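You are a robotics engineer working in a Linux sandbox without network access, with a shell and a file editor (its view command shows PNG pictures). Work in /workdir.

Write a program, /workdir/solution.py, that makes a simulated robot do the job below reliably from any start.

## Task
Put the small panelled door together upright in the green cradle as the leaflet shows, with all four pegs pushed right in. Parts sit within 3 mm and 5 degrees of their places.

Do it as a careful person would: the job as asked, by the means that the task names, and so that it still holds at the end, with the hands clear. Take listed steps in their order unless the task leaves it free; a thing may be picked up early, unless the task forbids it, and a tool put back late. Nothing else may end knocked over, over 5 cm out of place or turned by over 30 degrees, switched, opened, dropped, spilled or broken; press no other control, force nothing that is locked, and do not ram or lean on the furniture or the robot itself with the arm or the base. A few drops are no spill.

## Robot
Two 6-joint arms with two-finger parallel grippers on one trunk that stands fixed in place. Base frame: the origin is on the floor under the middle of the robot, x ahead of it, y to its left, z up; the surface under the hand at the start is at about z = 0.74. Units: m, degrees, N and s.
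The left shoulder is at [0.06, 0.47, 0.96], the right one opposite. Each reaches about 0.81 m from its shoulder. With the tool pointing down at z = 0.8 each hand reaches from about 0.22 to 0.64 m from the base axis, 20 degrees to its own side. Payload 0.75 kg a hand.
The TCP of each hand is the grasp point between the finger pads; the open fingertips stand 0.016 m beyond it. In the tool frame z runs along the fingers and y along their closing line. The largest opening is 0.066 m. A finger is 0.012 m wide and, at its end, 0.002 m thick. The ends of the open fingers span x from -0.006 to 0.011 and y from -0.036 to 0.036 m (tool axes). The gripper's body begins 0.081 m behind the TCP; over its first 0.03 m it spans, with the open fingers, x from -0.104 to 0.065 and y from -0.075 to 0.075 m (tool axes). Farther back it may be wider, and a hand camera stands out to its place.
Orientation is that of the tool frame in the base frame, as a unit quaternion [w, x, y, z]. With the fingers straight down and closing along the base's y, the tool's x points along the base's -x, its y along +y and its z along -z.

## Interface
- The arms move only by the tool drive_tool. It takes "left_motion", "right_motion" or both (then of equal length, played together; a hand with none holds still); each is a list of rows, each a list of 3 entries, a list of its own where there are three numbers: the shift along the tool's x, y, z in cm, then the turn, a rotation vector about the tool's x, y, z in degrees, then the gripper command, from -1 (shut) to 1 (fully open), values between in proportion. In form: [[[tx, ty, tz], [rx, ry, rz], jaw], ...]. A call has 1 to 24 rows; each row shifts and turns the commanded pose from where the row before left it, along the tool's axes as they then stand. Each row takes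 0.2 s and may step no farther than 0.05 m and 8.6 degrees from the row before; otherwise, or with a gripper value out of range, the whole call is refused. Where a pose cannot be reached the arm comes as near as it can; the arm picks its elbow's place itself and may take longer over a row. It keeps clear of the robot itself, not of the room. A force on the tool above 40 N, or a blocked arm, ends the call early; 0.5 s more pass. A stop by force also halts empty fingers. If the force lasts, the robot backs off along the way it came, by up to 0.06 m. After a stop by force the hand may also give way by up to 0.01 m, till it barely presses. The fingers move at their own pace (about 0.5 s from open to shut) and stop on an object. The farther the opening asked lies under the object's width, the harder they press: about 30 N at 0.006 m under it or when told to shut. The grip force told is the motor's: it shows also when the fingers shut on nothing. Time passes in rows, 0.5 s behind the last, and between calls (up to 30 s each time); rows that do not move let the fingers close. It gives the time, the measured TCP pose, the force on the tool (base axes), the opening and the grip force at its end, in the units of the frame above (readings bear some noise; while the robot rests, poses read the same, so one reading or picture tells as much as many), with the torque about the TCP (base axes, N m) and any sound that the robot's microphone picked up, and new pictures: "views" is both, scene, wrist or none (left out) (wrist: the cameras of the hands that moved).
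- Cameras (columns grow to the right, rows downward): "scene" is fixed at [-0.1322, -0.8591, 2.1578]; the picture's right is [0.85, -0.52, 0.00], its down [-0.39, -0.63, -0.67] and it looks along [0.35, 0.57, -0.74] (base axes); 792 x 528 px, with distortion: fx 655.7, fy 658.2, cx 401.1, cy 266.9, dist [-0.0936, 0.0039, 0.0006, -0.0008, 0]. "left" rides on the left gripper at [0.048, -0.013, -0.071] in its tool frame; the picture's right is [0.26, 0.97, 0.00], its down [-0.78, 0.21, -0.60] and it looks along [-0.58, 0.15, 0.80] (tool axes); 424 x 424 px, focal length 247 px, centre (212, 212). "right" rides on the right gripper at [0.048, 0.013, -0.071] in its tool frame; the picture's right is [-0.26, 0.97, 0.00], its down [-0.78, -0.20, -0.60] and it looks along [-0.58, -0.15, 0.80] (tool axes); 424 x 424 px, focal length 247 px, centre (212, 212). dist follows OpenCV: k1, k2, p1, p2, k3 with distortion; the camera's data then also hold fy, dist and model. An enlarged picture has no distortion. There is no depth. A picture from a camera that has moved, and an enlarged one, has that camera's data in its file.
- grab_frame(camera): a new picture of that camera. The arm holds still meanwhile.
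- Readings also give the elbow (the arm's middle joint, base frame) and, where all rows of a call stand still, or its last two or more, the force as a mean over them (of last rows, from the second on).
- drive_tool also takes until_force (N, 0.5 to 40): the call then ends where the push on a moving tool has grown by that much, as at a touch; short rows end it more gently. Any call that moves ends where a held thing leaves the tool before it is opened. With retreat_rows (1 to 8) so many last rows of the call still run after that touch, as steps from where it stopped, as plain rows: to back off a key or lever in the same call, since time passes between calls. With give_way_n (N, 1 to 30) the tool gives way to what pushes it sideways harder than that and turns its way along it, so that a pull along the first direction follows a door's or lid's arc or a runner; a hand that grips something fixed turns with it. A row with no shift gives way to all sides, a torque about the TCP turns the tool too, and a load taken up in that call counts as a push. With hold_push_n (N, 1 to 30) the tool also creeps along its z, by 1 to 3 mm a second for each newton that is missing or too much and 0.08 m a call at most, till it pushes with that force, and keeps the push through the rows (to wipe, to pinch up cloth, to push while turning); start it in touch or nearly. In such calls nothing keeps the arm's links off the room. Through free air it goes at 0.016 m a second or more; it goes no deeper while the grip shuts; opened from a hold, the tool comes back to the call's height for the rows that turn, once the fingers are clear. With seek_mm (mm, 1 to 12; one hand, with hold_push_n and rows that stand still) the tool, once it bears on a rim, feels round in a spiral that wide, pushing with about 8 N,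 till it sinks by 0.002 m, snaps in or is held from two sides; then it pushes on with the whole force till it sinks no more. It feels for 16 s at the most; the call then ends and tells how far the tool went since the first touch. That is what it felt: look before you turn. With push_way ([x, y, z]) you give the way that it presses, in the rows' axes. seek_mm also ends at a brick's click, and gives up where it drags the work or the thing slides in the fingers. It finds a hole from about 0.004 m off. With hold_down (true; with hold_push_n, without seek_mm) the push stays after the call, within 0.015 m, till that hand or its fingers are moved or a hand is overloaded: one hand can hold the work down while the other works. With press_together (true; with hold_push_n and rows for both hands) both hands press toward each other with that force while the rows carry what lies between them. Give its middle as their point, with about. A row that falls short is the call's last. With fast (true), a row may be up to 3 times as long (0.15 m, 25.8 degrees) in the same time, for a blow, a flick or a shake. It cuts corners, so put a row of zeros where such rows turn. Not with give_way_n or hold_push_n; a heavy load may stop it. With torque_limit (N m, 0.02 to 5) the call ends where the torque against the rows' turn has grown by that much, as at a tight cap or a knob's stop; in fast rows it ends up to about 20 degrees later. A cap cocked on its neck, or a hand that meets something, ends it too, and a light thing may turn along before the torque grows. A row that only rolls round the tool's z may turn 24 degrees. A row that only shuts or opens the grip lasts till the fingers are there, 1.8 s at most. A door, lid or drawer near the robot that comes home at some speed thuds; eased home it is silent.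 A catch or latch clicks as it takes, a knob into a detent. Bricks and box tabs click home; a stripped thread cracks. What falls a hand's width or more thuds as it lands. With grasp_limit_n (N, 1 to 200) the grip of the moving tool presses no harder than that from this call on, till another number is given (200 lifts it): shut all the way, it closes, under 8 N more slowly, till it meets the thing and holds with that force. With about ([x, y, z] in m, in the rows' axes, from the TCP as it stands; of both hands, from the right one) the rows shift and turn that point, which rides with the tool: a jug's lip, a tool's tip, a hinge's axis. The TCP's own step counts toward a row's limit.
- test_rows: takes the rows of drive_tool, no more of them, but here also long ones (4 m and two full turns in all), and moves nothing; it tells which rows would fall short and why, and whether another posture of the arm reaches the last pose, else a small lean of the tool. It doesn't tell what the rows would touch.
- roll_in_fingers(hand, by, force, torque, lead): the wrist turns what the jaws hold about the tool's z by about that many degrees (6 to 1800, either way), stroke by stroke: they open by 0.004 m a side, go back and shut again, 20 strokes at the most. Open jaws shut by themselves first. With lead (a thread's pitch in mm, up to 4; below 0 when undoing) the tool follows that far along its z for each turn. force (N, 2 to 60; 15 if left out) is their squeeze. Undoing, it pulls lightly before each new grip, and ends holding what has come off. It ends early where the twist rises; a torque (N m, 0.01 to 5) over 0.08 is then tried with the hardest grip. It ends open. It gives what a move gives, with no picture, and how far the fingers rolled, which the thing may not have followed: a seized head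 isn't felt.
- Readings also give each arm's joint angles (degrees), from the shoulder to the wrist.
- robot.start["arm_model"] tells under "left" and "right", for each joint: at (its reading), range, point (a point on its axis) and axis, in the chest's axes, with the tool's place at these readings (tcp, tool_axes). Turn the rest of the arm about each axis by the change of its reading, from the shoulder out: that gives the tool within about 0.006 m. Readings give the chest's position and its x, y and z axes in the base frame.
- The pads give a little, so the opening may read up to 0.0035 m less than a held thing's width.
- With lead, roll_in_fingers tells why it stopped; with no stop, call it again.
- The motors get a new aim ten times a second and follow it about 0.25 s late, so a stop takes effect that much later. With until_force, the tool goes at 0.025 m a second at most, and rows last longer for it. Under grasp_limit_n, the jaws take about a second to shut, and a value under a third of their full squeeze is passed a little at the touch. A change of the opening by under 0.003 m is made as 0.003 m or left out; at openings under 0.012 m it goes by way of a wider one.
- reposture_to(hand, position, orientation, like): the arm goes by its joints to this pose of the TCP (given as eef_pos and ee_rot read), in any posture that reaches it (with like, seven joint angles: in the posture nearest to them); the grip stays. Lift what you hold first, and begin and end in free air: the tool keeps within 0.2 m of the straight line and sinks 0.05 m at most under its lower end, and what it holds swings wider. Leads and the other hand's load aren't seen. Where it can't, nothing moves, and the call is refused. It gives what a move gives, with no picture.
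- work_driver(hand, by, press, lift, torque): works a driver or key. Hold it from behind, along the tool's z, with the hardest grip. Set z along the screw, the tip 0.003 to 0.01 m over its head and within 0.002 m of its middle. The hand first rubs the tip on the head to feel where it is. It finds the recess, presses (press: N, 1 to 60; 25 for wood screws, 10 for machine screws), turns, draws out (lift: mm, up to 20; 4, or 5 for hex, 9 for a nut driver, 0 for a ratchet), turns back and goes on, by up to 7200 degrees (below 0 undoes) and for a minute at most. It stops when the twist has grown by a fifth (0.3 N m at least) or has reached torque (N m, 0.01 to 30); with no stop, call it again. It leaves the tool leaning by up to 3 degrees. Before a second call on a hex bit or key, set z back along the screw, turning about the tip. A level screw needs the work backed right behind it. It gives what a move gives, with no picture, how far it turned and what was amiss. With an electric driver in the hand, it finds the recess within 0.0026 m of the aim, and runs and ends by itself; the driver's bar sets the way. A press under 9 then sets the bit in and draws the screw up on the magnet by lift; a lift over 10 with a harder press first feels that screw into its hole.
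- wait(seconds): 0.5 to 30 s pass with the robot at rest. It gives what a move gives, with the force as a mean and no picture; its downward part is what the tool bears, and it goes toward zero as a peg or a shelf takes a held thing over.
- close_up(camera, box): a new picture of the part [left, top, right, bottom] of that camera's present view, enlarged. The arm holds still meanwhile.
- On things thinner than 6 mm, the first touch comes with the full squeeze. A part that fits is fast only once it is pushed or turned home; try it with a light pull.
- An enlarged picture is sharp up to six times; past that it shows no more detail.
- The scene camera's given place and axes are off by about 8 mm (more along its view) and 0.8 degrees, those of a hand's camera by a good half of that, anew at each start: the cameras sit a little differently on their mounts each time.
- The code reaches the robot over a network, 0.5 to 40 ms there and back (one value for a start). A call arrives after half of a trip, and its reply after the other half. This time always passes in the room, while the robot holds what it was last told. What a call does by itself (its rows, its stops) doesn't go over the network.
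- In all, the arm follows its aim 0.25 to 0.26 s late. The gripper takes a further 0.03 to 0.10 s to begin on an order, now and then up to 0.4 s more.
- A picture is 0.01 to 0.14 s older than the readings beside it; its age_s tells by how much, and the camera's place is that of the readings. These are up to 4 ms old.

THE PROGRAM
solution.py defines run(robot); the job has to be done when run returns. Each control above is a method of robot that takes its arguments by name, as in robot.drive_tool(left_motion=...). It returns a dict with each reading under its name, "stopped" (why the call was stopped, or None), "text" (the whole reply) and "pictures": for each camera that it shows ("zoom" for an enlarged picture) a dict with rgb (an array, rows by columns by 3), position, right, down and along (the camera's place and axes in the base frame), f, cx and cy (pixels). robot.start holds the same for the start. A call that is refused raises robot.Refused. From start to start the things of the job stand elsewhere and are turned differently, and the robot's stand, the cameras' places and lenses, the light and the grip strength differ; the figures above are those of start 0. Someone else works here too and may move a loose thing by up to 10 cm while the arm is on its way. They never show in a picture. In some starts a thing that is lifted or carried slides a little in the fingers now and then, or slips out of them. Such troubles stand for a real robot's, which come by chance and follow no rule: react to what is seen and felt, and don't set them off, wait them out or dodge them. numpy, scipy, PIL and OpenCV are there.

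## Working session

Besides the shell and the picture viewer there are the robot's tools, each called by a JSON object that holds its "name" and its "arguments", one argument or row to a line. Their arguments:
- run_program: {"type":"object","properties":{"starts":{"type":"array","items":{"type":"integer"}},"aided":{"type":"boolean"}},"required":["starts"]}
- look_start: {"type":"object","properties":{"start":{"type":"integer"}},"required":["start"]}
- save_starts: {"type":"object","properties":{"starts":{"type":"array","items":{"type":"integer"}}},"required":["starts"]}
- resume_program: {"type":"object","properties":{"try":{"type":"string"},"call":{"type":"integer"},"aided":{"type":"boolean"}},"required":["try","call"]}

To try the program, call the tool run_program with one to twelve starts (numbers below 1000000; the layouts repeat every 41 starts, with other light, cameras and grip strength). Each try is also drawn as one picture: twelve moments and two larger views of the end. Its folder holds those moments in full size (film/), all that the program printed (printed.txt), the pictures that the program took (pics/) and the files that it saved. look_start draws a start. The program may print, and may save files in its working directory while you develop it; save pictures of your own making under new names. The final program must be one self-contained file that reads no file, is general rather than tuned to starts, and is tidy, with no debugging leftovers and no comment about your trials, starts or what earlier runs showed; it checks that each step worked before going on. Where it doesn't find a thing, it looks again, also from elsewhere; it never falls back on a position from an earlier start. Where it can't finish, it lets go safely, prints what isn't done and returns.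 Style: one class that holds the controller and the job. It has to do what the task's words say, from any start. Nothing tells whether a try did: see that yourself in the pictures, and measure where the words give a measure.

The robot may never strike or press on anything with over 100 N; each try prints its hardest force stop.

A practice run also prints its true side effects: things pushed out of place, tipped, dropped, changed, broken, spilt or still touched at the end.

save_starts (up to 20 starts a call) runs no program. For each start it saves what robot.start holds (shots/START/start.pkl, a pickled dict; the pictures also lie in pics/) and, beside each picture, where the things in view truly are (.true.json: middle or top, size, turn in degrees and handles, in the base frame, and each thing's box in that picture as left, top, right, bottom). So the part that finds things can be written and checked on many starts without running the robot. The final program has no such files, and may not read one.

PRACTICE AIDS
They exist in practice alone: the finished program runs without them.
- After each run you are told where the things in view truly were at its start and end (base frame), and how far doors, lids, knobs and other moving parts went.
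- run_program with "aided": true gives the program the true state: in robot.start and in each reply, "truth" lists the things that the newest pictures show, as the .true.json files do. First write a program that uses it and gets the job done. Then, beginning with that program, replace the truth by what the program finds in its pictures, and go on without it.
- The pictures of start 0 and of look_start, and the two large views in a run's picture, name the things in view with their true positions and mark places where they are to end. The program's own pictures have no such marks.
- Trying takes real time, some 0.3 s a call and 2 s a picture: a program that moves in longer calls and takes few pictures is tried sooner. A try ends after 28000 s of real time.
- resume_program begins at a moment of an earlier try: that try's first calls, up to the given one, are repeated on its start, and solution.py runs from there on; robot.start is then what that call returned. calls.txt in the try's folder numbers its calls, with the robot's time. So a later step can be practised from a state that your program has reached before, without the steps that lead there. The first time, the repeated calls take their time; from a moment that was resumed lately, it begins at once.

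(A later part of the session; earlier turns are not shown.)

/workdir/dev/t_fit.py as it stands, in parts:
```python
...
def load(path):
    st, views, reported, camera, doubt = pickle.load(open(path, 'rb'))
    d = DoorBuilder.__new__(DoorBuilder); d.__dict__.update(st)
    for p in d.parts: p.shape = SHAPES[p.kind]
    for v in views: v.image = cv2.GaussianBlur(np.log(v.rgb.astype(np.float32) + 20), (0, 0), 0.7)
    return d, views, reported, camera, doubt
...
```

```bash
cd /workdir/dev; cat src/e_see.py src/f_start.py src/g_plan.py
```

```text
    # ------------------------------------------------------------ seeing

    def loosen(self, part, doubt, about):
        """Adds doubt to a part's pose, as a twist of the frame about."""
        carry = adjoint(inv(part.pose) @ about)
        self.spread[part.slots, part.slots] += carry @ np.diag(doubt ** 2) @ carry.T

    def place_part(self, part, pose, doubt=None):
        """Sets a part's pose; with a doubt, all that was known of it before is forgotten."""
        part.pose = pose
        if part.arm:
            part.arm.grip = inv(self.tool(part.arm)) @ pose
        if doubt is not None:
            self.spread[part.slots, :] = self.spread[:, part.slots] = 0
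            self.spread[part.slots, part.slots] = np.diag(doubt ** 2)

    def marks(self, view, camera, poses, wanted=None, step=6):
        """The edge points that a camera should see on the parts, each in its part's own frame."""
        present = [k for k, part in enumerate(self.parts) if not part.lost]
        columns = []
        for k in present if wanted is None else wanted:
            points, directions, edge = outline(view, self.parts[k].shape, inv(camera) @ poses[k], step)
            columns.append((points, directions, np.full(len(edge), k), edge + 1000 * k, apply(poses[k], points)))
        points, directions, owner, edge, places = (np.concatenate(column) for column in zip(*columns))
        solids = np.concatenate([apply(poses[k], self.parts[k].shape.blocks) for k in present])
        seen = ~hidden(camera[:3, 3], places, solids)
        for arm in self.arms:
            blocks = self.body(arm, loaded=False)
            blocks = blocks[:4] if norm(self.tool(arm)[:3, 3] - camera[:3, 3]) < 125 and arm.name == view.name else blocks
            seen[seen] = ~hidden(camera[:3, 3], places[seen], blocks, 1.0)
        _, edge, counts = np.unique(edge[seen], return_inverse=True, return_counts=True)
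        doubt = np.array([part.shape.doubt for part in self.parts])[owner[seen]]
        return Bag(points=points[seen], directions=directions[seen], owner=owner[seen], peers=counts[edge], doubt=doubt)

    def measure(self, view, camera, first, poses, marks, radius):
        """How far each mark lies from an edge of the picture, and how that changes with every pose."""
        to_view = inv(camera) @ poses[marks.owner]
        points = np.einsum('nij,nj->ni', to_view[:, :3, :3], marks.points) + to_view[:, :3, 3]
        normals = image_normals(points, np.einsum('nij,nj->ni', to_view[:, :3, :3], marks.directions))
        scale = view.f / points[:, 2]
        radii = np.clip(radius * scale, 1.5 + radius / 2, 14)
        offsets, found = find_edges(view, project(view, points), normals, radii)
        push = np.column_stack([normals, -(normals * points[:, :2]).sum(1) / points[:, 2]]) * scale[:, None]
        own = np.einsum('ni,nij->nj', push, to_view[:, :3, :3])
        slopes = np.zeros((len(points), len(poses) + 1, 6))
        slopes[np.arange(len(points)), marks.owner] = np.column_stack([own, np.cross(marks.points, own)])
        to_first = inv(first) @ camera
        push = push @ to_first[:3, :3].T
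        slopes[:, -1] = -np.column_stack([push, np.cross(apply(to_first, points), push)])
        shared = 0.15 ** 2 + (marks.doubt * scale) ** 2
        return (slopes.reshape(len(points), -1), offsets, found / (0.35 ** 2 + marks.peers * shared),
                np.sqrt((0.25 * radii) ** 2 + 3 * shared), marks.owner)

    def fit(self, views, reported, camera, doubt):
        """Fits the camera and all parts to pictures taken from one place. Nothing is stored yet.

        The camera is expected at camera, with the covariance doubt, when it reports its pose as reported.
        """
        before = np.array([part.pose for part in self.parts] + [camera])
        spread = np.pad(self.spread, (0, 6))
        spread[-6:, -6:] = doubt
        prior, change = np.linalg.inv(spread), np.zeros((len(before), 6))
        turns = [inv(reported) @ view.reported for view in views]
        if np.sqrt(np.trace(doubt[3:, 3:])) * views[0].f > 3:
            marks = self.marks(views[0], camera @ turns[0], before[:-1])
            if len(marks.owner) > 20:
                poses = before[marks.owner]
                points = np.einsum('nij,nj->ni', poses[:, :3, :3], marks.points) + poses[:, :3, 3]
                change[-1] = hunt(views[0], points, np.einsum('nij,nj->ni', poses[:, :3, :3], marks.directions),
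                                  lambda twists: inv(camera @ motion(twists) @ turns[0]), doubt, self.random, 5000)
        for k, part in enumerate(self.parts):
            if not part.lost and np.trace(self.spread[part.slots, part.slots][:3, :3]) > 5:
                eyes = camera @ motion(change[-1]) @ np.array(turns)
                choices = [(self.marks(view, eye, before[:-1], [k], 3), view, eye) for view, eye in zip(views, eyes)]
                marks, view, eye = max(choices, key=lambda choice: min(len(choice[0].owner), 120))
                if len(marks.owner) > 20:
                    change[k] = hunt(view, marks.points, marks.directions,
                                     lambda twists: inv(eye) @ part.pose @ motion(twists),
                                     self.spread[part.slots, part.slots], self.random)
        for stage, radius in enumerate((3, 2, 1.3, 0.9, 0.6, 0.4)):
            poses = before @ motion(change)
            if stage in (0, 2):
                marks = [self.marks(view, poses[-1] @ turned_by, poses[:-1]) for view, turned_by in zip(views, turns)]
            columns = [self.measure(view, poses[-1] @ turned_by, poses[-1], poses[:-1], some, radius)
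                       for view, turned_by, some in zip(views, turns, marks) if len(some.owner)]
            if not columns:
                return Bag(quality=0)
            slopes, offsets, weights, widths, owner = (np.concatenate(column) for column in zip(*columns))
            step = np.zeros(change.size)
            for _ in range(4):
                trust = weights / (1 + ((offsets - slopes @ step) / widths) ** 2) ** 2
                knowledge = slopes.T @ (slopes * trust[:, None]) + prior
                step = np.linalg.solve(knowledge, slopes.T @ (trust * offsets) - prior @ change.ravel())
            change += step.reshape(-1, 6)
        good = (weights > 0) & (abs(offsets - slopes @ step) < 1.4 * widths)
        counts = np.bincount(owner, minlength=len(self.parts))
        return Bag(poses=before @ motion(change), spread=np.linalg.inv(knowledge), quality=good.sum() / (len(good) + 10),
                   support=np.bincount(owner, good, len(self.parts)) / np.maximum(counts, 1), counts=counts)

    def adopt(self, result):
        self.spread = result.spread[:-6, :-6].copy()
        for part, pose, support, count in zip(self.parts, result.poses, result.support, result.counts):
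            self.place_part(part, pose)
            part.support = support if count >= 10 else None

    def picture(self, name, window=None):
        if window is None:
            view = view_of(self.robot.grab_frame(camera=name)['pictures'][name])
        else:
            view = view_of(self.robot.close_up(camera=name, box=window)['pictures']['zoom'])
        view.name = name
        return view

    def look(self, arm, spots=(), field=70, wide=True, focus=None):
        """Takes a picture and close-ups, field mm across, of spots, and updates all that they show."""
        views = [self.picture(arm.name)] if wide else []
        camera = self.tool(arm) @ self.lens(arm)
        for spot in apply(inv(camera), np.reshape(spots, (-1, 3))):
            half = int(np.clip(field / 2 * WRIST_FOCUS / spot[2], 36, 150))
            u, v = np.clip(WRIST_SIZE / 2 + WRIST_FOCUS * spot[:2] / spot[2], half, WRIST_SIZE - half).astype(int).tolist()
            views.append(self.picture(arm.name, [u - half, v - half, u + half, v + half]))
        slopes = np.array([twist_of(inv(camera) @ self.tool(arm, model=model) @ self.lens(arm, model))
                           for model in arm.model + np.diag(MODEL_DOUBT * 1e-4)]).T / (MODEL_DOUBT * 1e-4)
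        doubt = slopes @ arm.spread @ slopes.T + np.diag(six(0.5, 0.1) ** 2)
        reported, result = arm.shoulder @ forward(arm.q) @ arm.mount, Bag(quality=0)
        for widening in (0, 1) if len(arm.sightings) > 5 else (1, 1.5):
            if result.quality < 0.8:
                attempt = self.fit(views, reported, camera, doubt + np.diag(six(6, 1.5) * widening) ** 2)
                result = attempt if attempt.quality > result.quality + 0.02 else result
        number = next((k for k, part in enumerate(self.parts) if part is focus), None)
        if focus and result.quality and result.support[number] < 0.7:
            known = self.spread.copy()
            if focus.arm:
                self.loosen(focus, six((6, 1, 6), (2, 8, 2)), self.tool(focus.arm) @ shift(*FINGERTIP))
            else:
                self.loosen(focus, six(3, 2), focus.pose)
            attempt = self.fit(views, reported, result.poses[-1], doubt)
            if attempt.quality and attempt.support[number] > max(0.55, result.support[number] + 0.1):
                result = attempt
            self.spread = known
        if result.quality < 0.55:
            return False
        self.adopt(result)
        if wide and result.counts[:2].sum() > 80:
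            spread = result.spread[-6:, -6:] + np.diag(six(0.2, 0.04) ** 2)
            arm.sightings.append((arm.q, result.poses[-1], np.linalg.inv(np.linalg.cholesky(spread))))
            self.calibrate(arm)
        return True

    def viewpoint(self, arm, spots, heading, dip, distance=190, roll=None, keep_clear=(), stiff=1.0):
        """Joint angles from which the hand's camera sees spots, as nearly along a direction as it can."""
        spots, count = np.reshape(spots, (-1, 3)), 2500
        scatter = self.random.normal(size=(3, count)) * self.random.uniform(0.2, 1.6, count)
        headings, dips = heading + 25 * scatter[0], np.clip(dip + 20 * scatter[1], -10, 89)
        distances, rolls = distance * np.exp(0.4 * abs(scatter[2]) - 0.1), self.random.uniform(-180, 180, count)
        cameras = (shift(*spots.mean(0)) @ turn(Z, headings) @ turn(Y, 90 + dips) @ turn(Z, rolls + 90)
                   @ shift(z=-distances) @ turn(X, -self.random.uniform(12, 30, count)))
        tools = cameras @ inv(self.lens(arm))
        q = self.joints(arm, tools)
        costs = ((stiff * (headings - heading) * np.cos(np.radians(dip)) / 12) ** 2 + ((dips - dip) / 15) ** 2
                 + (distances / 110) ** 2 / (distance / 190) ** 2 + norm((q - arm.q) * JOINT_LEVER) / 500
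                 + (0 if roll is None else ((rolls - roll) / 15) ** 2))
        reachable = np.flatnonzero(self.headroom(arm, tools) > 2)
        order = reachable[np.argsort(costs[reachable])]
        others = np.concatenate([self.things(), self.body(self.other(arm))])
        fixed, margin = np.concatenate([others, *keep_clear]), 22 if len(arm.sightings) > 2 else 55
        for some in np.array_split(order, len(order) // 40 + 1):
            for k in some[clearance(self.body(arm, q[some]), fixed, margin) >= margin]:
                eye = cameras[k, :3, 3]
                targets = spots + 28 * unit(eye - spots)
                if not hidden(eye, targets, np.concatenate([others, self.body(arm, q[k])[:4]]), 3).any():
                    return q[k]
        return None

    def find_board(self, view):
        """Seeks the green cradle in a picture and checks the whole kit around it; tells whether it is there."""
        hue, saturation, value = cv2.split(cv2.cvtColor(cv2.blur(view.rgb, (3, 3)), cv2.COLOR_RGB2HSV))
        green = (hue > 30) & (hue < 95) & (saturation > 35) & (value > 15)
        count, labels, stats, _ = cv2.connectedComponentsWithStats(green.astype(np.uint8))
        for label in 1 + np.argsort(-stats[1:, cv2.CC_STAT_AREA])[:4]:
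            rays = np.column_stack([(np.argwhere(labels == label)[:, ::-1] - view.centre) / view.f,
                                    np.ones(stats[label, cv2.CC_STAT_AREA])]) @ view.reported[:3, :3].T
            eye = view.reported[:3, 3]
            spots = (eye + rays * (TABLE_HEIGHT + 65 - eye[2]) / rays[:, 2:])[:, :2]
            centre, sides, angle = cv2.minAreaRect(spots.astype(np.float32))
            if not 150 < max(sides) < 450:
                continue
            yaw = (angle + (90 if sides[0] > sides[1] else 0) + 90) % 180 - 90
            guess = shift(*centre, TABLE_HEIGHT + 19) @ turn(Z, yaw)
            self.base = inv(guess)
            camera = self.base @ view.reported
            carry = adjoint(inv(camera))
            doubt = carry @ np.diag(six((12, 20, 15), (0.8, 0.8, 4)) ** 2) @ carry.T
            result = self.fit([view], view.reported, camera, doubt)
            if result.quality > 0.6:
                found = view.reported @ inv(result.poses[-1])
                sight = found[:3, 3] - eye
                place = eye + sight * (TABLE_HEIGHT + 19 - eye[2]) / sight[2]
                self.base = inv(shift(*place) @ turn(Z, np.degrees(twist_of(found)[5])))
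                self.scene = result.poses[-1]
                return True
        return False

    # ------------------------------------------------------------ getting to know the place

    def clear_the_view(self):
        """Lifts both hands and takes them to their own sides."""
        for arm in self.arms:
            tool = self.tool(arm)
            self.glide(arm, shift(min(0, 300 - tool[X, 3]), 0, max(0, 1120 - tool[Z, 3])) @ tool, 25)
            self.get_in_step(arm, self.rest_joints(arm))

    def locate_kit(self):
        if self.find_board(self.picture('scene')):
            return True
        for arm, heading, dip in itertools.product(self.arms, (-45, -15, -75), (45, 60)):
            camera = arm.shoulder @ shift(200, -80 * arm.side, 260) @ turn(Z, heading * arm.side) @ turn(Y, 105 + dip)
            self.get_in_step(arm, inverse(inv(arm.shoulder) @ camera @ turn(Z, 90) @ inv(arm.mount)))
            found = self.find_board(self.picture(arm.name))
            self.get_in_step(arm, self.rest_joints(arm))
            if found:
                return True
        return False

    def survey(self, arm):
        """Looks at the kit from all round until the arm's own errors are known."""
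        tour = [((-50, 90, 20), -30, 60, 0, 330), ((-30, 150, 50), 0, 40, -30, 300), ((-20, 220, 40), 15, 60, 70, 280),
                ((-50, 60, 20), -40, 75, -90, 240), ((-40, 20, 40), -80, 55, 170, 240), ((0, 60, 60), -80, 25, 20, 220),
                ((-20, 60, 50), -20, 20, 0, 220)]
        for number, ((x, y, z), heading, dip, roll, distance) in enumerate(tour * 2):
            if number >= len(tour) and len(arm.sightings) >= len(tour) - 1:
                break
            q = self.viewpoint(arm, (x, y * arm.side, z), heading * arm.side, dip, distance, roll * arm.side)
            if q is not None and self.move(arm, q):
                self.look(arm)
        return self.park(arm) and len(arm.sightings) >= 5


    # ------------------------------------------------------------ choosing a grip

    @staticmethod
    def twins(part):
        """The turns after which a part looks the same."""
        return turn(Z, np.arange(0, 360, 20 if part.kind == 'peg' else 180))

    def rate(self, arm, part, tools, width, strokes, spare):
        """The costs of taking or leaving a part with given tool poses; infinite where that can't be done.

        The part must be able to make the strokes from there, and the fingers to open by spare on each side.
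        """
        costs, some, fixed = np.zeros(len(tools)), np.arange(len(tools)), self.things([part])
        room, gaps = np.full(len(tools), np.inf), np.full(len(tools), 8.0)
        stations = [(np.eye(4), shift(z=-back), width + 2 * spare) for back in (0, BACK_OFF / 2, BACK_OFF)]
        stations += [(stroke, np.eye(4), width) for stroke in strokes]
        for stroke, back, _ in stations:
            room[some] = np.minimum(room[some], self.headroom(arm, stroke @ tools[some] @ back))
            some = some[room[some] > 1]
        q = self.joints(arm, tools[some])
        costs[some] = 4 / (room[some] + 1) + abs(q[:, 3]) / 200 + (q[:, 5] / 200) ** 2
        for stroke, back, opening in stations:
            blocks = self.body(arm, self.joints(arm, stroke @ tools[some] @ back), opening, False)[:, :-1]
            gaps[some] = np.minimum(gaps[some], clearance(blocks, fixed, 8))
            some = some[gaps[some] > 0.8]
        return np.where((room > 1) & (gaps > 0.8), costs + 3 / (gaps + 0.5), np.inf)

    def rate_grips(self, arm, part, poses, strokes, spare, extra=0.0):
        """For every grip of a part: its cost at the best of some poses of the part, and that pose's number."""
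        costs = np.concatenate([
            self.rate(arm, part, (poses[:, None] @ family.tools).reshape(-1, 4, 4), family.width, strokes, spare)
            .reshape(len(poses), -1) for family in GRIPS[part.kind]], 1) + np.reshape(extra, (-1, 1))
        return costs.min(0), costs.argmin(0)

    def rate_taking(self, arm, part):
        twins = self.twins(part) if part.kind == 'peg' else np.eye(4)[None]
        costs, best = self.rate_grips(arm, part, part.pose @ twins, [shift(z=self.lift_height(part))], TAKING_SPARE)
        return costs, twins[best]

    def rate_leaving(self, arm, part, step):
        way = step.seat() @ np.array(step.way)
        lifts, twins = grid(step.releases, range(len(self.twins(part))))
        twins = self.twins(part)[twins.astype(int)]
        costs, best = self.rate_grips(arm, part, way[-1] @ shift(z=lifts) @ twins, way[:-1] @ inv(way[-1]),
                                      LEAVING_SPARE, lifts / 4)
        tips = apply(twins[best] @ np.concatenate([family.tools for family in GRIPS[part.kind]]), FINGERTIP)
        costs += np.concatenate([family.costs + (0 if step.width in (None, family.width) else np.inf)
                                 for family in GRIPS[part.kind]])
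        return costs + (norm(tips[:, :2]) / 35) ** 2 + abs(tips[:, Z]) / 60, twins[best], lifts[best]

    def lift_height(self, part):
        """How far a part must rise to be free of its rack or its joints."""
        corners = apply(part.pose, part.shape.hull)
        heights = np.arange(0, 200, 4.0)
        gaps = clearance(apply(shift(z=heights), corners), self.things([part]), 6)
        return heights[np.argmax(gaps >= 6)] + 4

    def plan(self, part, step):
        """Chooses who takes a part and who fits it, with which grips, and where it changes hands."""
        tools = np.concatenate([family.tools for family in GRIPS[part.kind]])
        widths = np.concatenate([[family.width] * len(family.tools) for family in GRIPS[part.kind]])
        taking = [self.rate_taking(arm, part) for arm in self.arms]
        leaving = [self.rate_leaving(arm, part, step) for arm in self.arms]
        plans = []
        for arm, (take, first), (leave, last, lift) in zip(self.arms, taking, leaving):
            k = np.argmin(take + leave)
            plans.append(Bag(cost=take[k] + leave[k], holds=[(arm, first[k] @ tools[k], widths[k])], meeting=None,
                             twin=last[k] @ inv(first[k]), lift=lift[k]))
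        for giver, (take, _), (leave, last, lift) in zip(self.arms, taking, leaving[::-1]):
            if part.kind != 'peg' and take.min() + leave.min() + HANDOVER_COST < min(plan.cost for plan in plans):
                cost, i, j, meeting = self.plan_meeting(giver, part, tools, widths, take, leave)
                plans.append(Bag(cost=cost + HANDOVER_COST, meeting=meeting, twin=last[j], lift=lift[j],
                                 holds=[(giver, tools[i], widths[i]), (self.other(giver), tools[j], widths[j])]))
        best = min(plans, key=lambda plan: plan.cost)
        return best if np.isfinite(best.cost) else None

    def plan_meeting(self, giver, part, tools, widths, take, leave):
        """The cheapest pair of grips that two hands can have on a part at once, and a pose to meet at."""
        taker, middle = self.other(giver), part.shape.hull.reshape(-1, 3).mean(0)
        take = take + np.concatenate([family.costs for family in GRIPS[part.kind]])
        givers, takers = (np.argsort(costs)[:min(count, np.isfinite(costs).sum())] for costs, count in ((take, 700), (leave, 16)))

        def hands(arm, some):
            blocks = np.array([hand_blocks(arm.side, width + 2 * TAKING_SPARE) for width in widths[some]])
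            return np.concatenate([np.einsum('nij,nbcj->nbci', poses[:, :3, :3], blocks) + poses[:, None, None, :3, 3]
                                   for poses in (tools[some], tools[some] @ shift(z=-BACK_OFF))], 1)

        giving = hands(giver, givers)
        gaps = np.array([clearance(giving, taking, 40) for taking in hands(taker, takers)]).T
        pairs = np.where(gaps > 12, take[givers, None] + leave[takers] + 60 / (gaps + 1), np.inf)
        keep = np.argsort(pairs.min(1))[:120]
        givers, pairs, count = givers[keep], pairs[keep], 500
        places = apply(self.base, self.random.normal((330, 0, 1020), (35, 40, 40), (count, 3)))
        leans = self.random.normal(0, 18, (2, count))
        meetings = (shift(*places.T) @ turn(X, leans[0]) @ turn(Y, leans[1])
                    @ turn(Z, self.random.uniform(0, 360, count)) @ shift(*-middle))
        strain = []
        for arm, some in ((giver, givers), (taker, takers)):
            poses = meetings @ tools[some, None]
            room = np.minimum(self.headroom(arm, poses), self.headroom(arm, poses @ shift(z=-60)))
            strain.append(np.where(room > 3, 12 / np.maximum(room, 1) + abs(self.joints(arm, poses)[..., 5]) / 300, np.inf))
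        costs = pairs[..., None] + strain[0][:, None] + strain[1] + norm(leans.T) / 60
        for i, j, k in zip(*np.unravel_index(np.argsort(costs, None)[:200], costs.shape)):
            bodies = [self.body(arm, self.joints(arm, meetings[k] @ tools[n] @ shift(z=np.array([0, -60]))), widths[n] + 10, False)
                      for arm, n in ((giver, givers[i]), (taker, takers[j]))]
            if (clearance(bodies[0], bodies[1][0], 12).min() >= 12
                    and clearance(np.concatenate(bodies), self.things([part]), 25).min() >= 25):
                return costs[i, j, k], givers[i], takers[j], meetings[k]
        return np.inf, 0, 0, None
```

```bash
cd /workdir/dev; cat src/h_hand.py src/i_job.py; cat tail.py x3.py x5.py mk.sh t_plan.py
```

```text
    # ------------------------------------------------------------ taking, handing over and letting go

    def stand_off(self, arm, tool, width, part):
        """Goes to a place in front of a grip, as far back and with the fingers as wide open as there is room for."""
        narrow, fixed = width + 2 * TAKING_SPARE, self.things([part])
        for back, opening in ((70, FULL_OPENING), (45, FULL_OPENING), (60, narrow), (BACK_OFF, narrow)):
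            tools = tool @ shift(z=np.linspace(-back, -BACK_OFF, 3))
            q = self.joints(arm, tools)
            if (self.headroom(arm, tools).min() > 1 and clearance(self.body(arm, q, narrow), fixed, 4).min() >= 4
                    and clearance(self.body(arm, q[:1], opening), self.things(), 10)[0] >= 10):
                break
        self.set_jaw(arm, opening)
        return self.move(arm, q[0])

    def take(self, arm, part, grip, width):
        """Looks at a part, closes in and shuts the fingers on it; tells whether they hold it."""
        if not self.stand_off(arm, part.pose @ grip, width, part):
            return False
        if not self.look(arm, focus=part) or not self.is_seen(part):
            return False
        self.set_jaw(arm, width + 2 * TAKING_SPARE)
        goal = part.pose @ grip
        for back, pace in ((BACK_OFF * 0.7, 8), (0, 3)):
            self.glide(arm, goal @ shift(z=-back), pace)
            self.settle(arm, goal @ shift(z=-back), six(1.5 if back else 0.8, 0.6), FINGERTIP, 2 if back else 4)
        tips = self.tool(arm) @ shift(*FINGERTIP)
        self.set_jaw(arm, 0)
        if not width - 3.5 < arm.opening < width + 1.5:
            self.back_off(arm, width + 2 * TAKING_SPARE)
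            self.loosen(part, six(4, 3), part.pose)
            return False
        misfit = twist_of(inv(tips) @ goal @ shift(*FINGERTIP)) * [1, 0, 1, 0, 1, 0]
        if part.arm:
            part.arm.part = None
        part.arm, arm.part, arm.width = arm, part, width
        self.place_part(part, self.tool(arm) @ shift(*FINGERTIP) @ motion(misfit) @ shift(*-FINGERTIP) @ inv(grip), six(1e-2, 1e-2))
        self.loosen(part, six((0.8, 0.4, 0.8), (0.8, 0.8, 0.6)), tips)
        return True

    def back_off(self, arm, opening):
        self.set_jaw(arm, opening)
        self.glide(arm, self.tool(arm) @ shift(z=-BACK_OFF), 3)

    def let_go(self, arm):
        part, arm.part = arm.part, None
        part.arm = None
        self.back_off(arm, arm.width + 2 * LEAVING_SPARE)

    def fetch(self, part, plan):
        """Brings a part into the hand that is to fit it; tells whether that worked."""
        arm, height = plan.holds[0][0], self.lift_height(part)
        if not self.take(arm, part, *plan.holds[0][1:]):
            return False
        self.glide(arm, shift(z=height) @ self.tool(arm), 3, touching=True)
        if plan.meeting is not None:
            taker, grip, width = plan.holds[1]
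            if not self.move(arm, self.joints(arm, plan.meeting @ inv(arm.grip))) or not self.take(taker, part, grip, width):
                return False
            self.back_off(arm, arm.width + 2 * TAKING_SPARE)
            self.park(arm)
        carry = adjoint(plan.twin)
        self.spread[part.slots, :] = carry @ self.spread[part.slots, :]
        self.spread[:, part.slots] = self.spread[:, part.slots] @ carry.T
        self.place_part(part, part.pose @ inv(plan.twin))
        return True

    # ------------------------------------------------------------ fitting

    def is_seen(self, part):
        return part.support is not None and part.support > 0.5

    def watch(self, arm, spots, heading, dip, poses):
        """Sends the free hand to where it sees spots and stays clear of the held part going through poses."""
        observer, tools = self.other(arm), np.array(poses) @ inv(arm.grip)
        swept = self.body(arm, self.joints(arm, np.concatenate([tools, tools[-1:] @ shift(z=-BACK_OFF)])))
        self.set_jaw(observer, FULL_OPENING)
        q = self.viewpoint(observer, spots, -heading * observer.side, dip, keep_clear=list(swept))
        return q is not None and self.move(observer, q)

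    def steer(self, arm, pose, lead, tolerance, pace=3.0, rounds=3, touching=False):
        """Leads the held part to a pose, with most care for its point lead."""
        goal, point = pose @ inv(arm.grip), apply(arm.grip, lead)
        if abs(self.error(self.tool(arm), goal, point) / tolerance).max() > 5:
            self.glide(arm, goal, pace, point, touching)
        return self.settle(arm, goal, tolerance, point, rounds, touching)

    def sweep(self, arm, lead, reach, way):
        """Rubs the held part to and fro with the wrist, which has the least friction, while the arm presses on."""
        slopes = self.slopes(arm, apply(arm.grip, lead))[:, 3:]
        weights = 1 / six(np.where(way, 3, 0.3), np.where(way, 0.2, 0.8))
        phase = np.linspace(0, 2 * np.pi, 21)[1:, None]
        wanted = reach * np.sin(phase * self.random.permutation([1, 2, 3])[[0, 1, 2, 2, 2, 2]]) * self.random.choice((-1, 1), 6)
        turns = np.linalg.lstsq(np.vstack([slopes * weights[:, None], np.eye(3)]),
                                np.vstack([(wanted * weights).T, np.zeros((3, len(phase)))]), rcond=None)[0].T
        turns += np.tanh(turns / 0.05) * arm.slack[3:, 2]
        self.send(arm, arm.aim + np.pad(turns, ((0, 0), (3, 0))))

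    def enter(self, arm, rim, lead, reach, way=(0, 0, -1), tries=3, guided=False):
        """Presses the held part lightly where it would stand on a rim, and feels about until it sinks in."""
        way = np.array(way, float)
        tolerance = six(np.where(way, 1.2, 0.5), 0.4)

        def depth():
            return (apply(arm.part.pose, lead) - apply(rim, lead)) @ way

        for attempt in range(tries):
            if attempt or not guided:
                self.steer(arm, shift(*-2.5 * way) @ rim, lead, tolerance, rounds=1 if guided else 3)
                self.note('hover', arm, rim, lead)
            goal, point = shift(*3.5 * way) @ rim @ inv(arm.grip), apply(arm.grip, lead)
            if depth() < -6 or guided and not attempt:
                self.glide(arm, goal, 2, point, True)
            else:
                self.nudge(arm, goal, tolerance, point, True)
            self.note('press', arm, rim, lead)
            for growth in (0.7, 1, 1.5):
                if depth() < 1.5 and np.any(reach):
                    self.sweep(arm, lead, reach * growth, way)
                    self.note('sweep', arm, rim, lead)
            if depth() >= 1.5:
                return True
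        return False

    def misplacement(self, part, pose):
        """How far the farthest corner of a part lies from where it would at a pose, along each axis."""
        return abs(apply(part.pose, part.shape.hull) - apply(pose, part.shape.hull)).max((0, 1))

    def note(self, *a):
        pass

    # ------------------------------------------------------------ the joints of the door

    def level(self, pose, height):
        """An upright pose at a height, with the place and the heading of another."""
        return shift(pose[X, 3], pose[Y, 3], height) @ turn(Z, np.degrees(np.arctan2(-pose[X, Y], pose[Y, Y])))

    def inspect(self, arm, spots, field=70):
        """Lets the free hand's camera measure the held part against the others."""
        return self.look(self.other(arm), spots, field, focus=arm.part) and self.is_seen(arm.part)

    def fit_bottom_rail(self, arm, step, lift):
        side, lead = self.other(arm).side, np.zeros(3)
        spots = [(0, 120 * side, 50), (0, -110 * side, 50)]
        if not self.watch(arm, spots[:1] * 3 + [(0, 0, 55)], 60, 35, step.seat() @ np.array(step.way)):
            return False
        for way in step.way[:2]:
            self.steer(arm, step.seat() @ way, lead, six(1.5, 0.6))
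            if not self.inspect(arm, spots):
                return False
        if not self.enter(arm, step.seat() @ shift(0.5, 0, 9), lead, six((0.8, 1.2, 0), (0, 0, 0.3))):
            return False
        self.steer(arm, step.seat() @ shift(z=lift), lead, six((3, 3, 0.8), 1), 1.5, 2)
        return self.inspect(arm, spots) and self.misplacement(arm.part, step.seat() @ shift(z=lift))[Z] < 8.5 - lift

    def fit_stile(self, arm, step, lift):
        lead, out = np.zeros(3), step.side
        spots = [(0, HOLE_Y * out, 80)]
        if not self.watch(arm, spots, 65, 20, step.seat() @ np.array(step.way)):
            return False
        for way in step.way[:2]:
            self.steer(arm, step.seat() @ way, lead, six(1.5, 0.5))
            if not self.inspect(arm, spots):
                return False
        seat, reach = step.seat(), six((1.2, 0.3, 0), 0)
        if not (self.enter(arm, seat @ shift(-0.1, 1.8 * out, 44), lead, reach)
                and self.enter(arm, seat @ shift(-0.6, 1.8 * out, 39), lead, reach, guided=True)
                and self.enter(arm, seat @ shift(0.5, -0.7 * out, 9), lead, six((1.2, 1.2, 0), 0), guided=True)):
            return False
        self.steer(arm, seat @ shift(z=lift), lead, six((3, 3, 0.8), 1), 1.5, 2)
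        return self.inspect(arm, spots) and self.misplacement(arm.part, seat)[Z] < 5 + lift

    def steps(self):
        cradle, rail, top, outer_stile, inner_stile, muntin = self.parts[1:7]

        def step(part, fit, seat, way, releases=(0,), width=None, side=0):
            return Bag(part=part, fit=fit, seat=seat, way=way + [np.eye(4)], releases=releases, width=width, side=side)

        yield step(rail, self.fit_bottom_rail, lambda: self.level(cradle.pose, 36), [shift(-5, 0, 50), shift(-2.5, 0, 13)], (0, 2, 4, 6))
        for stile, side in ((outer_stile, -1), (inner_stile, 1)):
            yield step(stile, self.fit_stile, lambda: self.level(rail.pose @ shift(y=HOLE_Y * side), 36),
                       [shift(0, 2 * side, 58), shift(0, 2 * side, 48)], (0, 3), side=side)

    def do(self, step):
        part = step.part
        plan = self.plan(part, step)
        if plan is None or not self.fetch(part, plan):
            return False
        arm = part.arm
        if not self.move(arm, self.joints(arm, step.seat() @ step.way[0] @ inv(arm.grip))) or not step.fit(arm, step, plan.lift):
            return False
        self.let_go(arm)
        self.place_part(part, step.seat(), six((0.5, 0.6, 0.15), (0.15, 0.1, 0.3)))
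        return self.look(self.other(arm), [part.pose[:3, 3]], focus=part)


# ================= development harness =================
import pickle, time, os, sys
from PIL import Image
np.set_printoptions(precision=2, suppress=True, linewidth=220)
DEG = np.array([1, 1, 1, 57.296, 57.296, 57.296])


class Spy:
    def __init__(s, robot):
        s.robot = robot; s.start = robot.start; s.Refused = robot.Refused; s.n = 0; s.pics = 0; s.last = robot.start; s.truth = robot.start.get('truth'); s.log = []
    def __getattr__(s, name):
        f = getattr(s.robot, name)
        def call(**kw):
            r = f(**kw); s.n += 1
            if 't' in r: s.last = r
            if r.get('truth'): s.truth = r['truth']
            if r.get('stopped') or 'short' in r['text']: print('  !!', s.n, name, r.get('stopped'), [l for l in r['text'].split('\n') if not l.startswith(('left_', 'right_', 'chest', 't:'))])
            return r
        return call


def overlay(d, view, camera, scale=2):
    im = cv2.resize(view.rgb, None, fx=scale, fy=scale, interpolation=cv2.INTER_CUBIC)
    poses = np.array([p.pose for p in d.parts]); m = DoorBuilder.marks(d, view, camera, poses, None, 5)
    if len(m.owner):
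        T = inv(camera) @ poses[m.owner]
        uv = (project(view, np.einsum('nij,nj->ni', T[:, :3, :3], m.points) + T[:, :3, 3]) + .5) * scale - .5
        for u in uv: cv2.circle(im, tuple((u * 16).round().astype(int).tolist()), 12, (0, 255, 255), -1, cv2.LINE_AA, 4)
    if view.name != 'scene' and (camera[:3, 1][2] > 0): im = im[::-1, ::-1]
    return im


class Dev(DoorBuilder):
    verbose = 1
    keep = False
    last_fit = None
    def __init__(s, robot):
        super().__init__(Spy(robot)); s.t0 = time.time(); s.moves = []; s.nlook = 0
    def say(s, *a): print(f'[{s.robot.n} t={s.robot.last.get("t", 0):.0f} r={time.time() - s.t0:.0f}]', *a, flush=True)
    def state(s): return {k: v for k, v in s.__dict__.items() if k not in ('robot', 't0', 'moves', 'last_fit')}
    def checkpoint(s, name):
        s.keep_time()
        pickle.dump((s.robot.n, s.state()), open(f'ck_{name}.pk', 'wb')); pickle.dump(s.moves, open('moves.pk', 'wb')); s.say('CHECKPOINT', name)
    def restore(s, path):
        s.robot.n, st = pickle.load(open(path, 'rb')); s.__dict__.update(st)
        for p in s.parts: p.shape = SHAPES[p.kind]
        s.read(s.robot.start)
    def keep_time(s): s.read(s.robot.wait(seconds=0.5))
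    def learn_slack(s, arm, start, aim, way, noise):
        s.moves.append((arm.name, start.copy(), aim.copy(), arm.q.copy(), way.copy(), noise, WEIGHTS[arm.part.kind] if arm.part else 0, s.aim_for(arm, arm.q, way)))
        super().learn_slack(arm, start, aim, way, noise)
    def fit(s, views, reported, camera, doubt):
        t = time.time()
        if s.keep:
            for v in views: v.maps = {}
            pickle.dump((s.state(), [Bag(**{k: x for k, x in v.__dict__.items() if k != 'image'}) for v in views], reported, camera, doubt), open(f'fit{s.robot.n:04d}.pk', 'wb'))
        r = super().fit(views, reported, camera, doubt)
        if s.last_fit is None or s.last_fit[0] is not views or r.quality > s.last_fit[2].quality + 0.02: s.last_fit = (views, reported, r, camera, time.time() - t)
        return r
    def look(s, arm, *a, **k):
        f = k.get('focus'); was = f and f.pose; t = time.time(); camera = s.tool(arm) @ s.lens(arm)
        ok = super().look(arm, *a, **k); views, reported, r, _, dt = s.last_fit
        if r.quality:
            cam = r.poses[-1]
            if s.verbose: s.say('look', arm.name, ok, f'q={r.quality:.2f} dt={time.time() - t:.1f} cam', twist_of(inv(camera) @ cam) * DEG, 'weak', {f'{p.kind}{i}': round(float(p.support), 2) for i, p in enumerate(s.parts) if p.support is not None and p.support < 0.55},
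                                *(['\n        focus', f.support and round(f.support, 2), s.error(was, f.pose) * DEG, 'sd', np.sqrt(np.diag(s.spread[f.slots, f.slots])) * DEG] if f else []))
            Image.fromarray(np.hstack([overlay(s, v, cam @ inv(reported) @ v.reported) for v in views])).save(f'L{s.robot.n:04d}.jpg', quality=88)
        else: s.say('look blind')
        return ok
    def note(s, tag, arm, pose, lead):
        s.say('   ', tag, s.error(pose, arm.part.pose, np.array(lead, float)) * DEG, 'F', np.array(s.robot.last[arm.name + '_force']), 'w', round(arm.opening, 1))
    def plan(s, part, step):
        t = time.time(); p = super().plan(part, step)
        if p is None: s.say('NO PLAN', part.kind)
        else: s.say('plan', part.kind, f'cost {p.cost:.1f} lift {p.lift} dt={time.time() - t:.1f}', [(a.name, w, apply(g, FINGERTIP).round(), g[:3, 2]) for a, g, w in p.holds], None if p.meeting is None else twist_of(p.meeting) * DEG)
        return p
    def move(s, arm, *a, **k):
        ok = super().move(arm, *a, **k)
        if not ok: s.say('MOVE FAILED', arm.name, a, arm.q)
        return ok
    def take(s, arm, part, grip, width):
        ok = super().take(arm, part, grip, width)
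        s.say('take', arm.name, part.kind, ok, 'support', part.support, 'opening', arm.opening, ok and twist_of(shift(*-FINGERTIP) @ arm.grip @ grip @ shift(*FINGERTIP)) * DEG)
        return ok
    def truth(s, part=None):
        """compares centres of parts with the truth, relative to the board"""
        T = s.robot.truth or []
        for t in T + (s.robot.start.get('truth') or []):
            if 'kit board' in t['name'] and not hasattr(s, 'origin'): s.origin = np.array(t['centre']) * 1000 + [50, 0, 0]; s.origin[2] = 759
        out = []
        for p in ([part] if part else s.parts[1:]):
            c = apply(p.pose, (p.shape.hull.reshape(-1, 3).min(0) + p.shape.hull.reshape(-1, 3).max(0)) / 2)
            cand = [t for t in T if p.kind in t['name'] and 'board' not in t['name']]
            if not cand or not hasattr(s, 'origin'): continue
            t = min(cand, key=lambda t: norm(np.array(t['centre']) * 1000 - s.origin - c)); tc = np.array(t['centre']) * 1000 - s.origin
            out.append(f"{p.kind} true {tc} yaw {t['yaw']} tilt {t['tilt']} est-true {c - tc} rot {(twist_of(p.pose) * DEG)[3:]}")
        return '\n      '.join(out)

def run(robot):
    d = Dev(robot)
    d.clear_the_view()
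    d.say(d.locate_kit(), twist_of(inv(d.base)) * DEG)
    for arm in d.arms:
        d.say(d.survey(arm), arm.model * np.r_[DEG, np.ones(6), DEG], '\n  sd', np.sqrt(np.diag(arm.spread)) * np.r_[DEG, np.ones(6), DEG], '\n', arm.slack.T)
        for q, seen, w in arm.sightings: print('   res', twist_of(inv(seen) @ d.tool(arm, q) @ d.lens(arm)) * DEG)
    d.say(d.truth())
    d.checkpoint('survey')
    d.read(robot.wait(seconds=0.5))

def run(robot):
    d = Dev(robot); d.restore('/workdir/runs/013_start0/ck_survey.pk')
    for k, step in enumerate(d.steps()):
        ok = d.do(step); d.say('STEP', k, ok, d.truth(step.part))
        if not ok: break
        d.checkpoint(f'{k}')
#!/bin/bash
cd /workdir/dev
cat src/*.py > sol.py
if [ -n "$1" ]; then cat sol.py tail.py $1.py > ../solution.py; else cp sol.py ../solution.py; fi
python3 -c "import ast;ast.parse(open('../solution.py').read())"; wc -l sol.py
import sys
exec(open('/workdir/dev/sol.py').read()); exec(open('/workdir/dev/tail.py').read())
st = pickle.load(open('/workdir/shots/0/start.pkl', 'rb'))
print({k: [len(f.tools) for f in v] for k, v in GRIPS.items()})
for cx, cy in ((520, 20), (520, 120), (470, 20), (570, 70)):
    d = DoorBuilder(Bag(start=st)); d.base = inv(shift(cx, cy, 759)); P = d.parts
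    print('LAYOUT', cx, cy)
    def S(k, seat, hover, releases, width=None): return Bag(part=P[k], seat=lambda: seat, way=[shift(z=hover), shift(z=hover / 2), np.eye(4)], releases=releases, width=width)
    def D(k, s):
        lean = shift(0, -22.35 * s, 0) @ turn(X, 8.5 * s) @ shift(0, 22.35 * s, 0)
        return Bag(part=P[k], seat=lambda: shift(0, 75 * s, 71), way=[shift(0, -20 * s, 15), shift(0, -20 * s, 0), lean], releases=(0,), width=44.7)
    peg = lambda y, z: shift(6, y, z) @ turn(Y, -90)
    steps = [S(2, shift(z=36), 14, (0, 2, 4, 6)), S(4, shift(0, -107, 36), 50, (0, 3)), S(5, shift(0, 107, 36), 50, (0, 3)),
             S(14, peg(-107, 58), 22, (4, 7)), S(13, peg(107, 58), 22, (4, 7)), S(6, shift(z=71.6), 14, (0, 2)),
             D(7, -1), D(10, 1), S(8, shift(0, -29, 71), 145, (4, 5, 6, 7), 44.7), S(9, shift(0, 29, 71), 145, (4, 5, 6, 7), 44.7),
             S(3, shift(z=210), 42, (0, 3)), S(12, peg(-107, 228), 22, (4, 7)), S(11, peg(107, 228), 22, (4, 7))]
    for step in steps:
        part = step.part; tools = np.concatenate([f.tools for f in GRIPS[part.kind]]); widths = np.concatenate([[f.width] * len(f.tools) for f in GRIPS[part.kind]])
        if part.kind in sys.argv[1:]:
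          print(part.kind, step.seat()[:3, 3], 'lift', d.lift_height(part))
          for arm in d.arms:
            t = time.time(); a, poses = d.rate_taking(arm, part); b, twins, lifts = d.rate_leaving(arm, part, step)
            out = f'   {arm.name:5s} take {np.isfinite(a).sum()} leave {np.isfinite(b).sum()} both {np.isfinite(a + b).sum()} {time.time() - t:.1f}s'
            c = a + b if np.isfinite(a + b).any() else b
            if np.isfinite(c).any():
                k = c.argmin(); T = step.seat() @ step.way[-1] @ shift(z=lifts[k]) @ twins[k] @ tools[k]
                out += f' cost {a[k]:.1f}+{b[k]:.1f} w={widths[k]} tip {apply(T, FINGERTIP)} dir {T[:3, 2]} rel {lifts[k]} q {d.joints(arm, T).round()}'
            print(out)
        part.pose = step.seat()
```

```bash
cd /workdir; ls runs runs/015_start0 | head -80; python3 - <<'E'
import json
t=json.load(open('shots/0/pics/'+sorted(__import__('os').listdir('shots/0/pics'))[0]))
import glob
for f in glob.glob('shots/0/pics/*scene*.true.json'):
    for x in json.load(open(f)) if isinstance(json.load(open(f)),list) else json.load(open(f))['things']: print(x)
E
```

```text
runs:
002_start0
003_start0
004_start0
005_start0
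006_start0
007_start0
008_start2
008_start5
009_start0
010_start0
011_start0
012_start0
013_start0
014_start0
015_start0

runs/015_start0:
L0046.jpg
L0067.jpg
L0074.jpg
L0083.jpg
L0087.jpg
L0096.jpg
L0114.jpg
L0118.jpg
L0126.jpg
L0130.jpg
L0136.jpg
L0153.jpg
L0156.jpg
L0170.jpg
L0174.jpg
calls.txt
ck_0.pk
ck_1.pk
ck_2.pk
film
film.png
moves.pk
pics
printed.txt
solution.py
{'name': 'wide bottom rail', 'centre': [0.42, 0.02, 0.781], 'size': [0.25, 0.044, 0.02], 'yaw': -90.0, 'tilt': 90, 'foot_top_z': [0.759, 0.803], 'box': [370, 284, 423, 361]}
{'name': 'narrow top rail', 'centre': [0.355, 0.02, 0.777], 'size': [0.25, 0.036, 0.02], 'yaw': -90.0, 'tilt': 90, 'foot_top_z': [0.759, 0.795], 'box': [349, 296, 373, 333]}
{'name': 'oak stile', 'centre': [0.56, 0.37, 0.864], 'size': [0.036, 0.21, 0.02], 'yaw': -90.0, 'tilt': 90, 'foot_top_z': [0.759, 0.969], 'box': [366, 168, 380, 223]}
{'name': 'oak stile', 'centre': [0.56, 0.295, 0.864], 'size': [0.036, 0.21, 0.02], 'yaw': -90.0, 'tilt': 90, 'foot_top_z': [0.759, 0.969], 'box': [380, 184, 393, 232]}
{'name': 'oak muntin', 'centre': [0.56, 0.225, 0.832], 'size': [0.03, 0.146, 0.02], 'yaw': -90.0, 'tilt': 90, 'foot_top_z': [0.759, 0.905]}
{'name': 'walnut panel', 'centre': [0.49, -0.205, 0.833], 'size': [0.045, 0.146, 0.007], 'yaw': -90.0, 'tilt': 90, 'foot_top_z': [0.759, 0.906], 'box': [461, 335, 479, 379]}
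{'name': 'maple panel', 'centre': [0.49, -0.295, 0.833], 'size': [0.045, 0.146, 0.007], 'yaw': -90.0, 'tilt': 90, 'foot_top_z': [0.759, 0.906], 'box': [482, 363, 502, 406]}
{'name': 'maple panel', 'centre': [0.57, -0.205, 0.833], 'size': [0.045, 0.146, 0.007], 'yaw': -90.0, 'tilt': 90, 'foot_top_z': [0.759, 0.906], 'box': [486, 321, 506, 364]}
{'name': 'walnut panel', 'centre': [0.57, -0.295, 0.833], 'size': [0.045, 0.146, 0.007], 'yaw': -90.0, 'tilt': 90, 'foot_top_z': [0.759, 0.906], 'box': [509, 347, 530, 390]}
{'name': 'walnut peg', 'centre': [0.43, 0.355, 0.775], 'size': [0.014, 0.014, 0.031], 'yaw': -90.0, 'tilt': 0, 'foot_top_z': [0.759, 0.79], 'box': [335, 237, 341, 243]}
{'name': 'walnut peg', 'centre': [0.43, 0.305, 0.775], 'size': [0.014, 0.014, 0.031], 'yaw': -90.0, 'tilt': 0, 'foot_top_z': [0.759, 0.79], 'box': [344, 248, 349, 254]}
{'name': 'walnut peg', 'centre': [0.43, 0.255, 0.775], 'size': [0.014, 0.014, 0.031], 'yaw': -90.0, 'tilt': 0, 'foot_top_z': [0.759, 0.79], 'box': [353, 259, 358, 265]}
{'name': 'walnut peg', 'centre': [0.43, 0.205, 0.775], 'size': [0.014, 0.014, 0.031], 'yaw': -90.0, 'tilt': 0, 'foot_top_z': [0.759, 0.79], 'box': [361, 270, 366, 276]}
{'name': 'door cradle', 'centre': [0.52, 0.02, 0.797], 'size': [0.29, 0.07, 0.075], 'yaw': -90.0, 'tilt': 0, 'foot_top_z': [0.759, 0.834], 'box': [402, 258, 471, 355]}
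{'name': 'panelled door kit board', 'centre': [0.47, 0.02, 0.767], 'size': [0.78, 0.32, 0.055], 'yaw': -90.0, 'tilt': 0, 'foot_top_z': [0.74, 0.794], 'box': [294, 212, 552, 467]}
```

```bash
cd /workdir; cat runs/015_start0/printed.txt | cut -c1-260
```

```text
[44 t=128 r=1] plan bottom rail cost 4.7 lift 6.0 dt=0.8 [('left', np.int64(20), array([ 0.,  0., 39.]), array([ 0.  , -0.38, -0.92]))] None
[46 t=134 r=8] look left True q=0.91 dt=2.8 cam [-0.54 -0.36 -0.24  0.03  0.   -0.03] weak {} 
        focus 0.88 [ 0. -0. -0.  0.  0. -0.] sd [0.05 0.06 0.04 0.02 0.03 0.02]
[55 t=153 r=22] take left bottom rail True support 0.8820960698689956 opening 19.2 [0.95 0.   1.99 0.   0.24 0.  ]
[67 t=178 r=50] look right True q=0.95 dt=2.1 cam [-0.06  0.07  0.3   0.   -0.03 -0.04] weak {} 
        focus 0.93 [-0.53 -0.07  0.24  0.08  0.76  0.26] sd [0.11 0.15 0.09 0.03 0.14 0.04]
[74 t=189 r=62] look right True q=0.95 dt=2.0 cam [ 0.01 -0.05  0.25 -0.02 -0.01 -0.01] weak {} 
        focus 0.93 [ 0.13 -0.15 -0.18 -0.14 -0.09 -0.02] sd [0.09 0.13 0.1  0.04 0.1  0.03]
[77 t=195 r=70]     hover [-0.93  0.67 -2.74  0.16  0.06 -0.08] F [11.9 -9.2 -1.8] w 19.2
[78 t=196 r=71]     press [-0.25 -0.11 -5.03 -0.03 -0.19 -0.12] F [-6.2  4.2 -0.1] w 19.2
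[83 t=200 r=79] look right True q=0.95 dt=2.5 cam [-0.01 -0.01  0.18 -0.01  0.    0.01] weak {} 
        focus 0.93 [-0.03 -0.07  0.03 -0.13 -0.08  0.07] sd [0.08 0.13 0.08 0.02 0.07 0.02]
[87 t=207 r=85] look right True q=0.94 dt=1.9 cam [-0.05 -0.05  0.11 -0.01  0.   -0.03] weak {} 
        focus 0.95 [-0.26  0.32 -0.01  0.04 -0.02 -0.06] sd [0.18 0.29 0.12 0.07 0.09 0.09]
[87 t=207 r=86] STEP 0 True bottom rail true [ 0.  1. 58.] yaw -90.0 tilt 90 est-true [-0.21 -0.78 -0.01] rot [ 0.04 -0.02 -0.05]
[88 t=209 r=86] CHECKPOINT 0
[88 t=209 r=87] plan stile cost 4.2 lift 0.0 dt=0.9 [('left', np.float64(20.0), array([ 0.,  8., 75.]), array([ 0.  , -0.79, -0.61]))] None
[96 t=255 r=143] look left True q=0.76 dt=3.1 cam [-0.21 -0.68 -0.91 -0.17  0.06 -0.03] weak {'peg13': 0.46, 'peg14': 0.46} 
        focus 0.66 [ 0.15 -0.02 -1.79  0.47 -0.25  0.4 ] sd [0.35 1.13 1.66 0.5  0.17 0.22]
[100 t=266 r=151] take left stile True support 0.6616161616161617 opening 19.2 [ 0.55  0.   -0.11  0.   -0.05  0.  ]
[114 t=328 r=246] look right True q=0.88 dt=1.5 cam [ 0.09 -0.13 -0.1   0.02  0.04  0.03] weak {'stile5': 0.4} 
        focus 0.85 [ 0.29  1.86  1.17  0.45 -0.11 -0.15] sd [0.17 0.35 0.18 0.3  0.14 0.15]
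[118 t=333 r=255] look right True q=0.88 dt=1.7 cam [ 0.07 -0.16 -0.14 -0.01  0.02 -0.03] weak {'stile5': 0.44} 
        focus 0.83 [ 0.22 -0.    0.14 -0.05  0.04 -0.06] sd [0.12 0.25 0.14 0.23 0.11 0.1 ]
[118 t=333 r=255]     hover [ 0.01 -0.07  2.96 -0.02  0.12 -0.18] F [-7.7  6.  -1.9] w 19.2
[119 t=336 r=258]     press [ 0.43  1.2  -6.71  0.33  0.32  0.2 ] F [ 8.1 -6.  -2.1] w 19.2
[120 t=338 r=260]     press [ 0.71  1.   -5.34  0.18  0.35  0.43] F [13.4 -9.5 -2. ] w 19.2
[121 t=342 r=267]     press [ 0.37  0.68 -4.56  0.22  0.12  0.25] F [ 5.1 -4.7  0.7] w 19.2
[126 t=348 r=277] look right True q=0.83 dt=1.7 cam [ 0.09 -0.04  0.01 -0.02  0.02 -0.07] weak {} 
        focus 0.78 [-0.25 -0.09 -0.25  0.01  0.03 -0.03] sd [0.12 0.25 0.16 0.16 0.08 0.1 ]
[130 t=355 r=284] look right True q=0.85 dt=1.6 cam [ 0.04 -0.01  0.06  0.01  0.01  0.  ] weak {} 
        focus 0.76 [ 0.28 -0.32 -0.07  0.02 -0.03  0.12] sd [0.09 0.19 0.11 0.11 0.06 0.15]
[130 t=355 r=284] STEP 1 True stile true [   0. -107.  141.] yaw -89.0 tilt 90 est-true [-0.01 -0.01 -0.12] rot [ 0.02 -0.03  0.05]
[131 t=356 r=284] CHECKPOINT 1
[131 t=356 r=285] plan stile cost 3.6 lift 0.0 dt=0.7 [('left', np.float64(35.8), array([ 8.,  0., 55.]), array([ 0.87,  0.  , -0.5 ]))] None
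[136 t=372 r=296] look left True q=0.89 dt=0.7 cam [-0.08  0.25 -0.04 -0.02  0.04 -0.05] weak {} 
        focus 0.86 [ 0.    0.06 -0.   -0.    0.03  0.01] sd [0.12 0.16 0.08 0.07 0.09 0.15]
[143 t=387 r=306] take left stile True support 0.864406779661017 opening 35.2 [-0.49  0.   -0.19 -0.   -0.07 -0.  ]
[153 t=414 r=338] look right True q=0.93 dt=1.4 cam [ 0.22  0.31 -0.09  0.02 -0.07 -0.04] weak {} 
        focus 0.84 [ 1.18  0.86 -0.19  0.08 -1.05  0.07] sd [0.23 0.41 0.2  0.3  0.19 0.16]
[156 t=417 r=342] look right True q=0.94 dt=1.5 cam [ 0.04  0.23 -0.19  0.03 -0.01 -0.07] weak {} 
        focus 0.91 [ 0.52  0.47 -0.25  0.17 -0.06  0.09] sd [0.16 0.29 0.15 0.24 0.15 0.12]
[159 t=423 r=347]     hover [ 0.84  0.65  2.34  0.19 -0.1   0.24] F [ 0.5  0.  -2. ] w 35.2
[160 t=425 r=349]     press [ 1.2   0.53 -1.25  0.08 -0.24  0.32] F [0.8 0.1 0.6] w 35.2
[161 t=429 r=353]     sweep [-0.23 -0.19 -3.98  0.02  0.05 -0.13] F [ 1.6 -0.2 -0.4] w 35.2
[162 t=431 r=355]     press [ 1.28 -0.91 -0.43 -0.19 -0.39 -0.04] F [ 0.5 -1.3  1.7] w 35.2
[163 t=436 r=361]     sweep [-1.48  0.74 -4.86  0.41  0.16  0.16] F [-1.5  4.6  1.6] w 35.2
[164 t=440 r=366]     press [ 0.13  0.51 -1.08  0.02 -0.02  0.24] F [-3.7  3.3  1.3] w 35.2
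[165 t=445 r=372]     sweep [ 2.12 -0.19 -2.2  -0.31 -0.55  0.29] F [-1.7  1.5  1.6] w 35.2
[170 t=450 r=382] look right True q=0.86 dt=1.1 cam [-0.51  0.08  0.83  0.07  0.02 -0.09] weak {} 
        focus 0.75 [-0.8   0.34 -0.21  0.07  0.2  -0.01] sd [0.16 0.3  0.2  0.21 0.14 0.11]
[174 t=456 r=387] look right True q=0.82 dt=1.1 cam [-0.61 -0.1   0.07  0.11 -0.07 -0.11] weak {'top rail3': 0.22, 'muntin6': 0.1} 
        focus 0.81 [-0.07  0.72 -0.04  0.   -0.01 -0.5 ] sd [0.12 0.23 0.13 0.12 0.08 0.15]
[174 t=456 r=387] STEP 2 True stile true [  1. 107. 141.] yaw -90.0 tilt 90 est-true [-1.07  1.03 -0.09] rot [ 0.   -0.01 -0.57]
[175 t=458 r=388] CHECKPOINT 2
```

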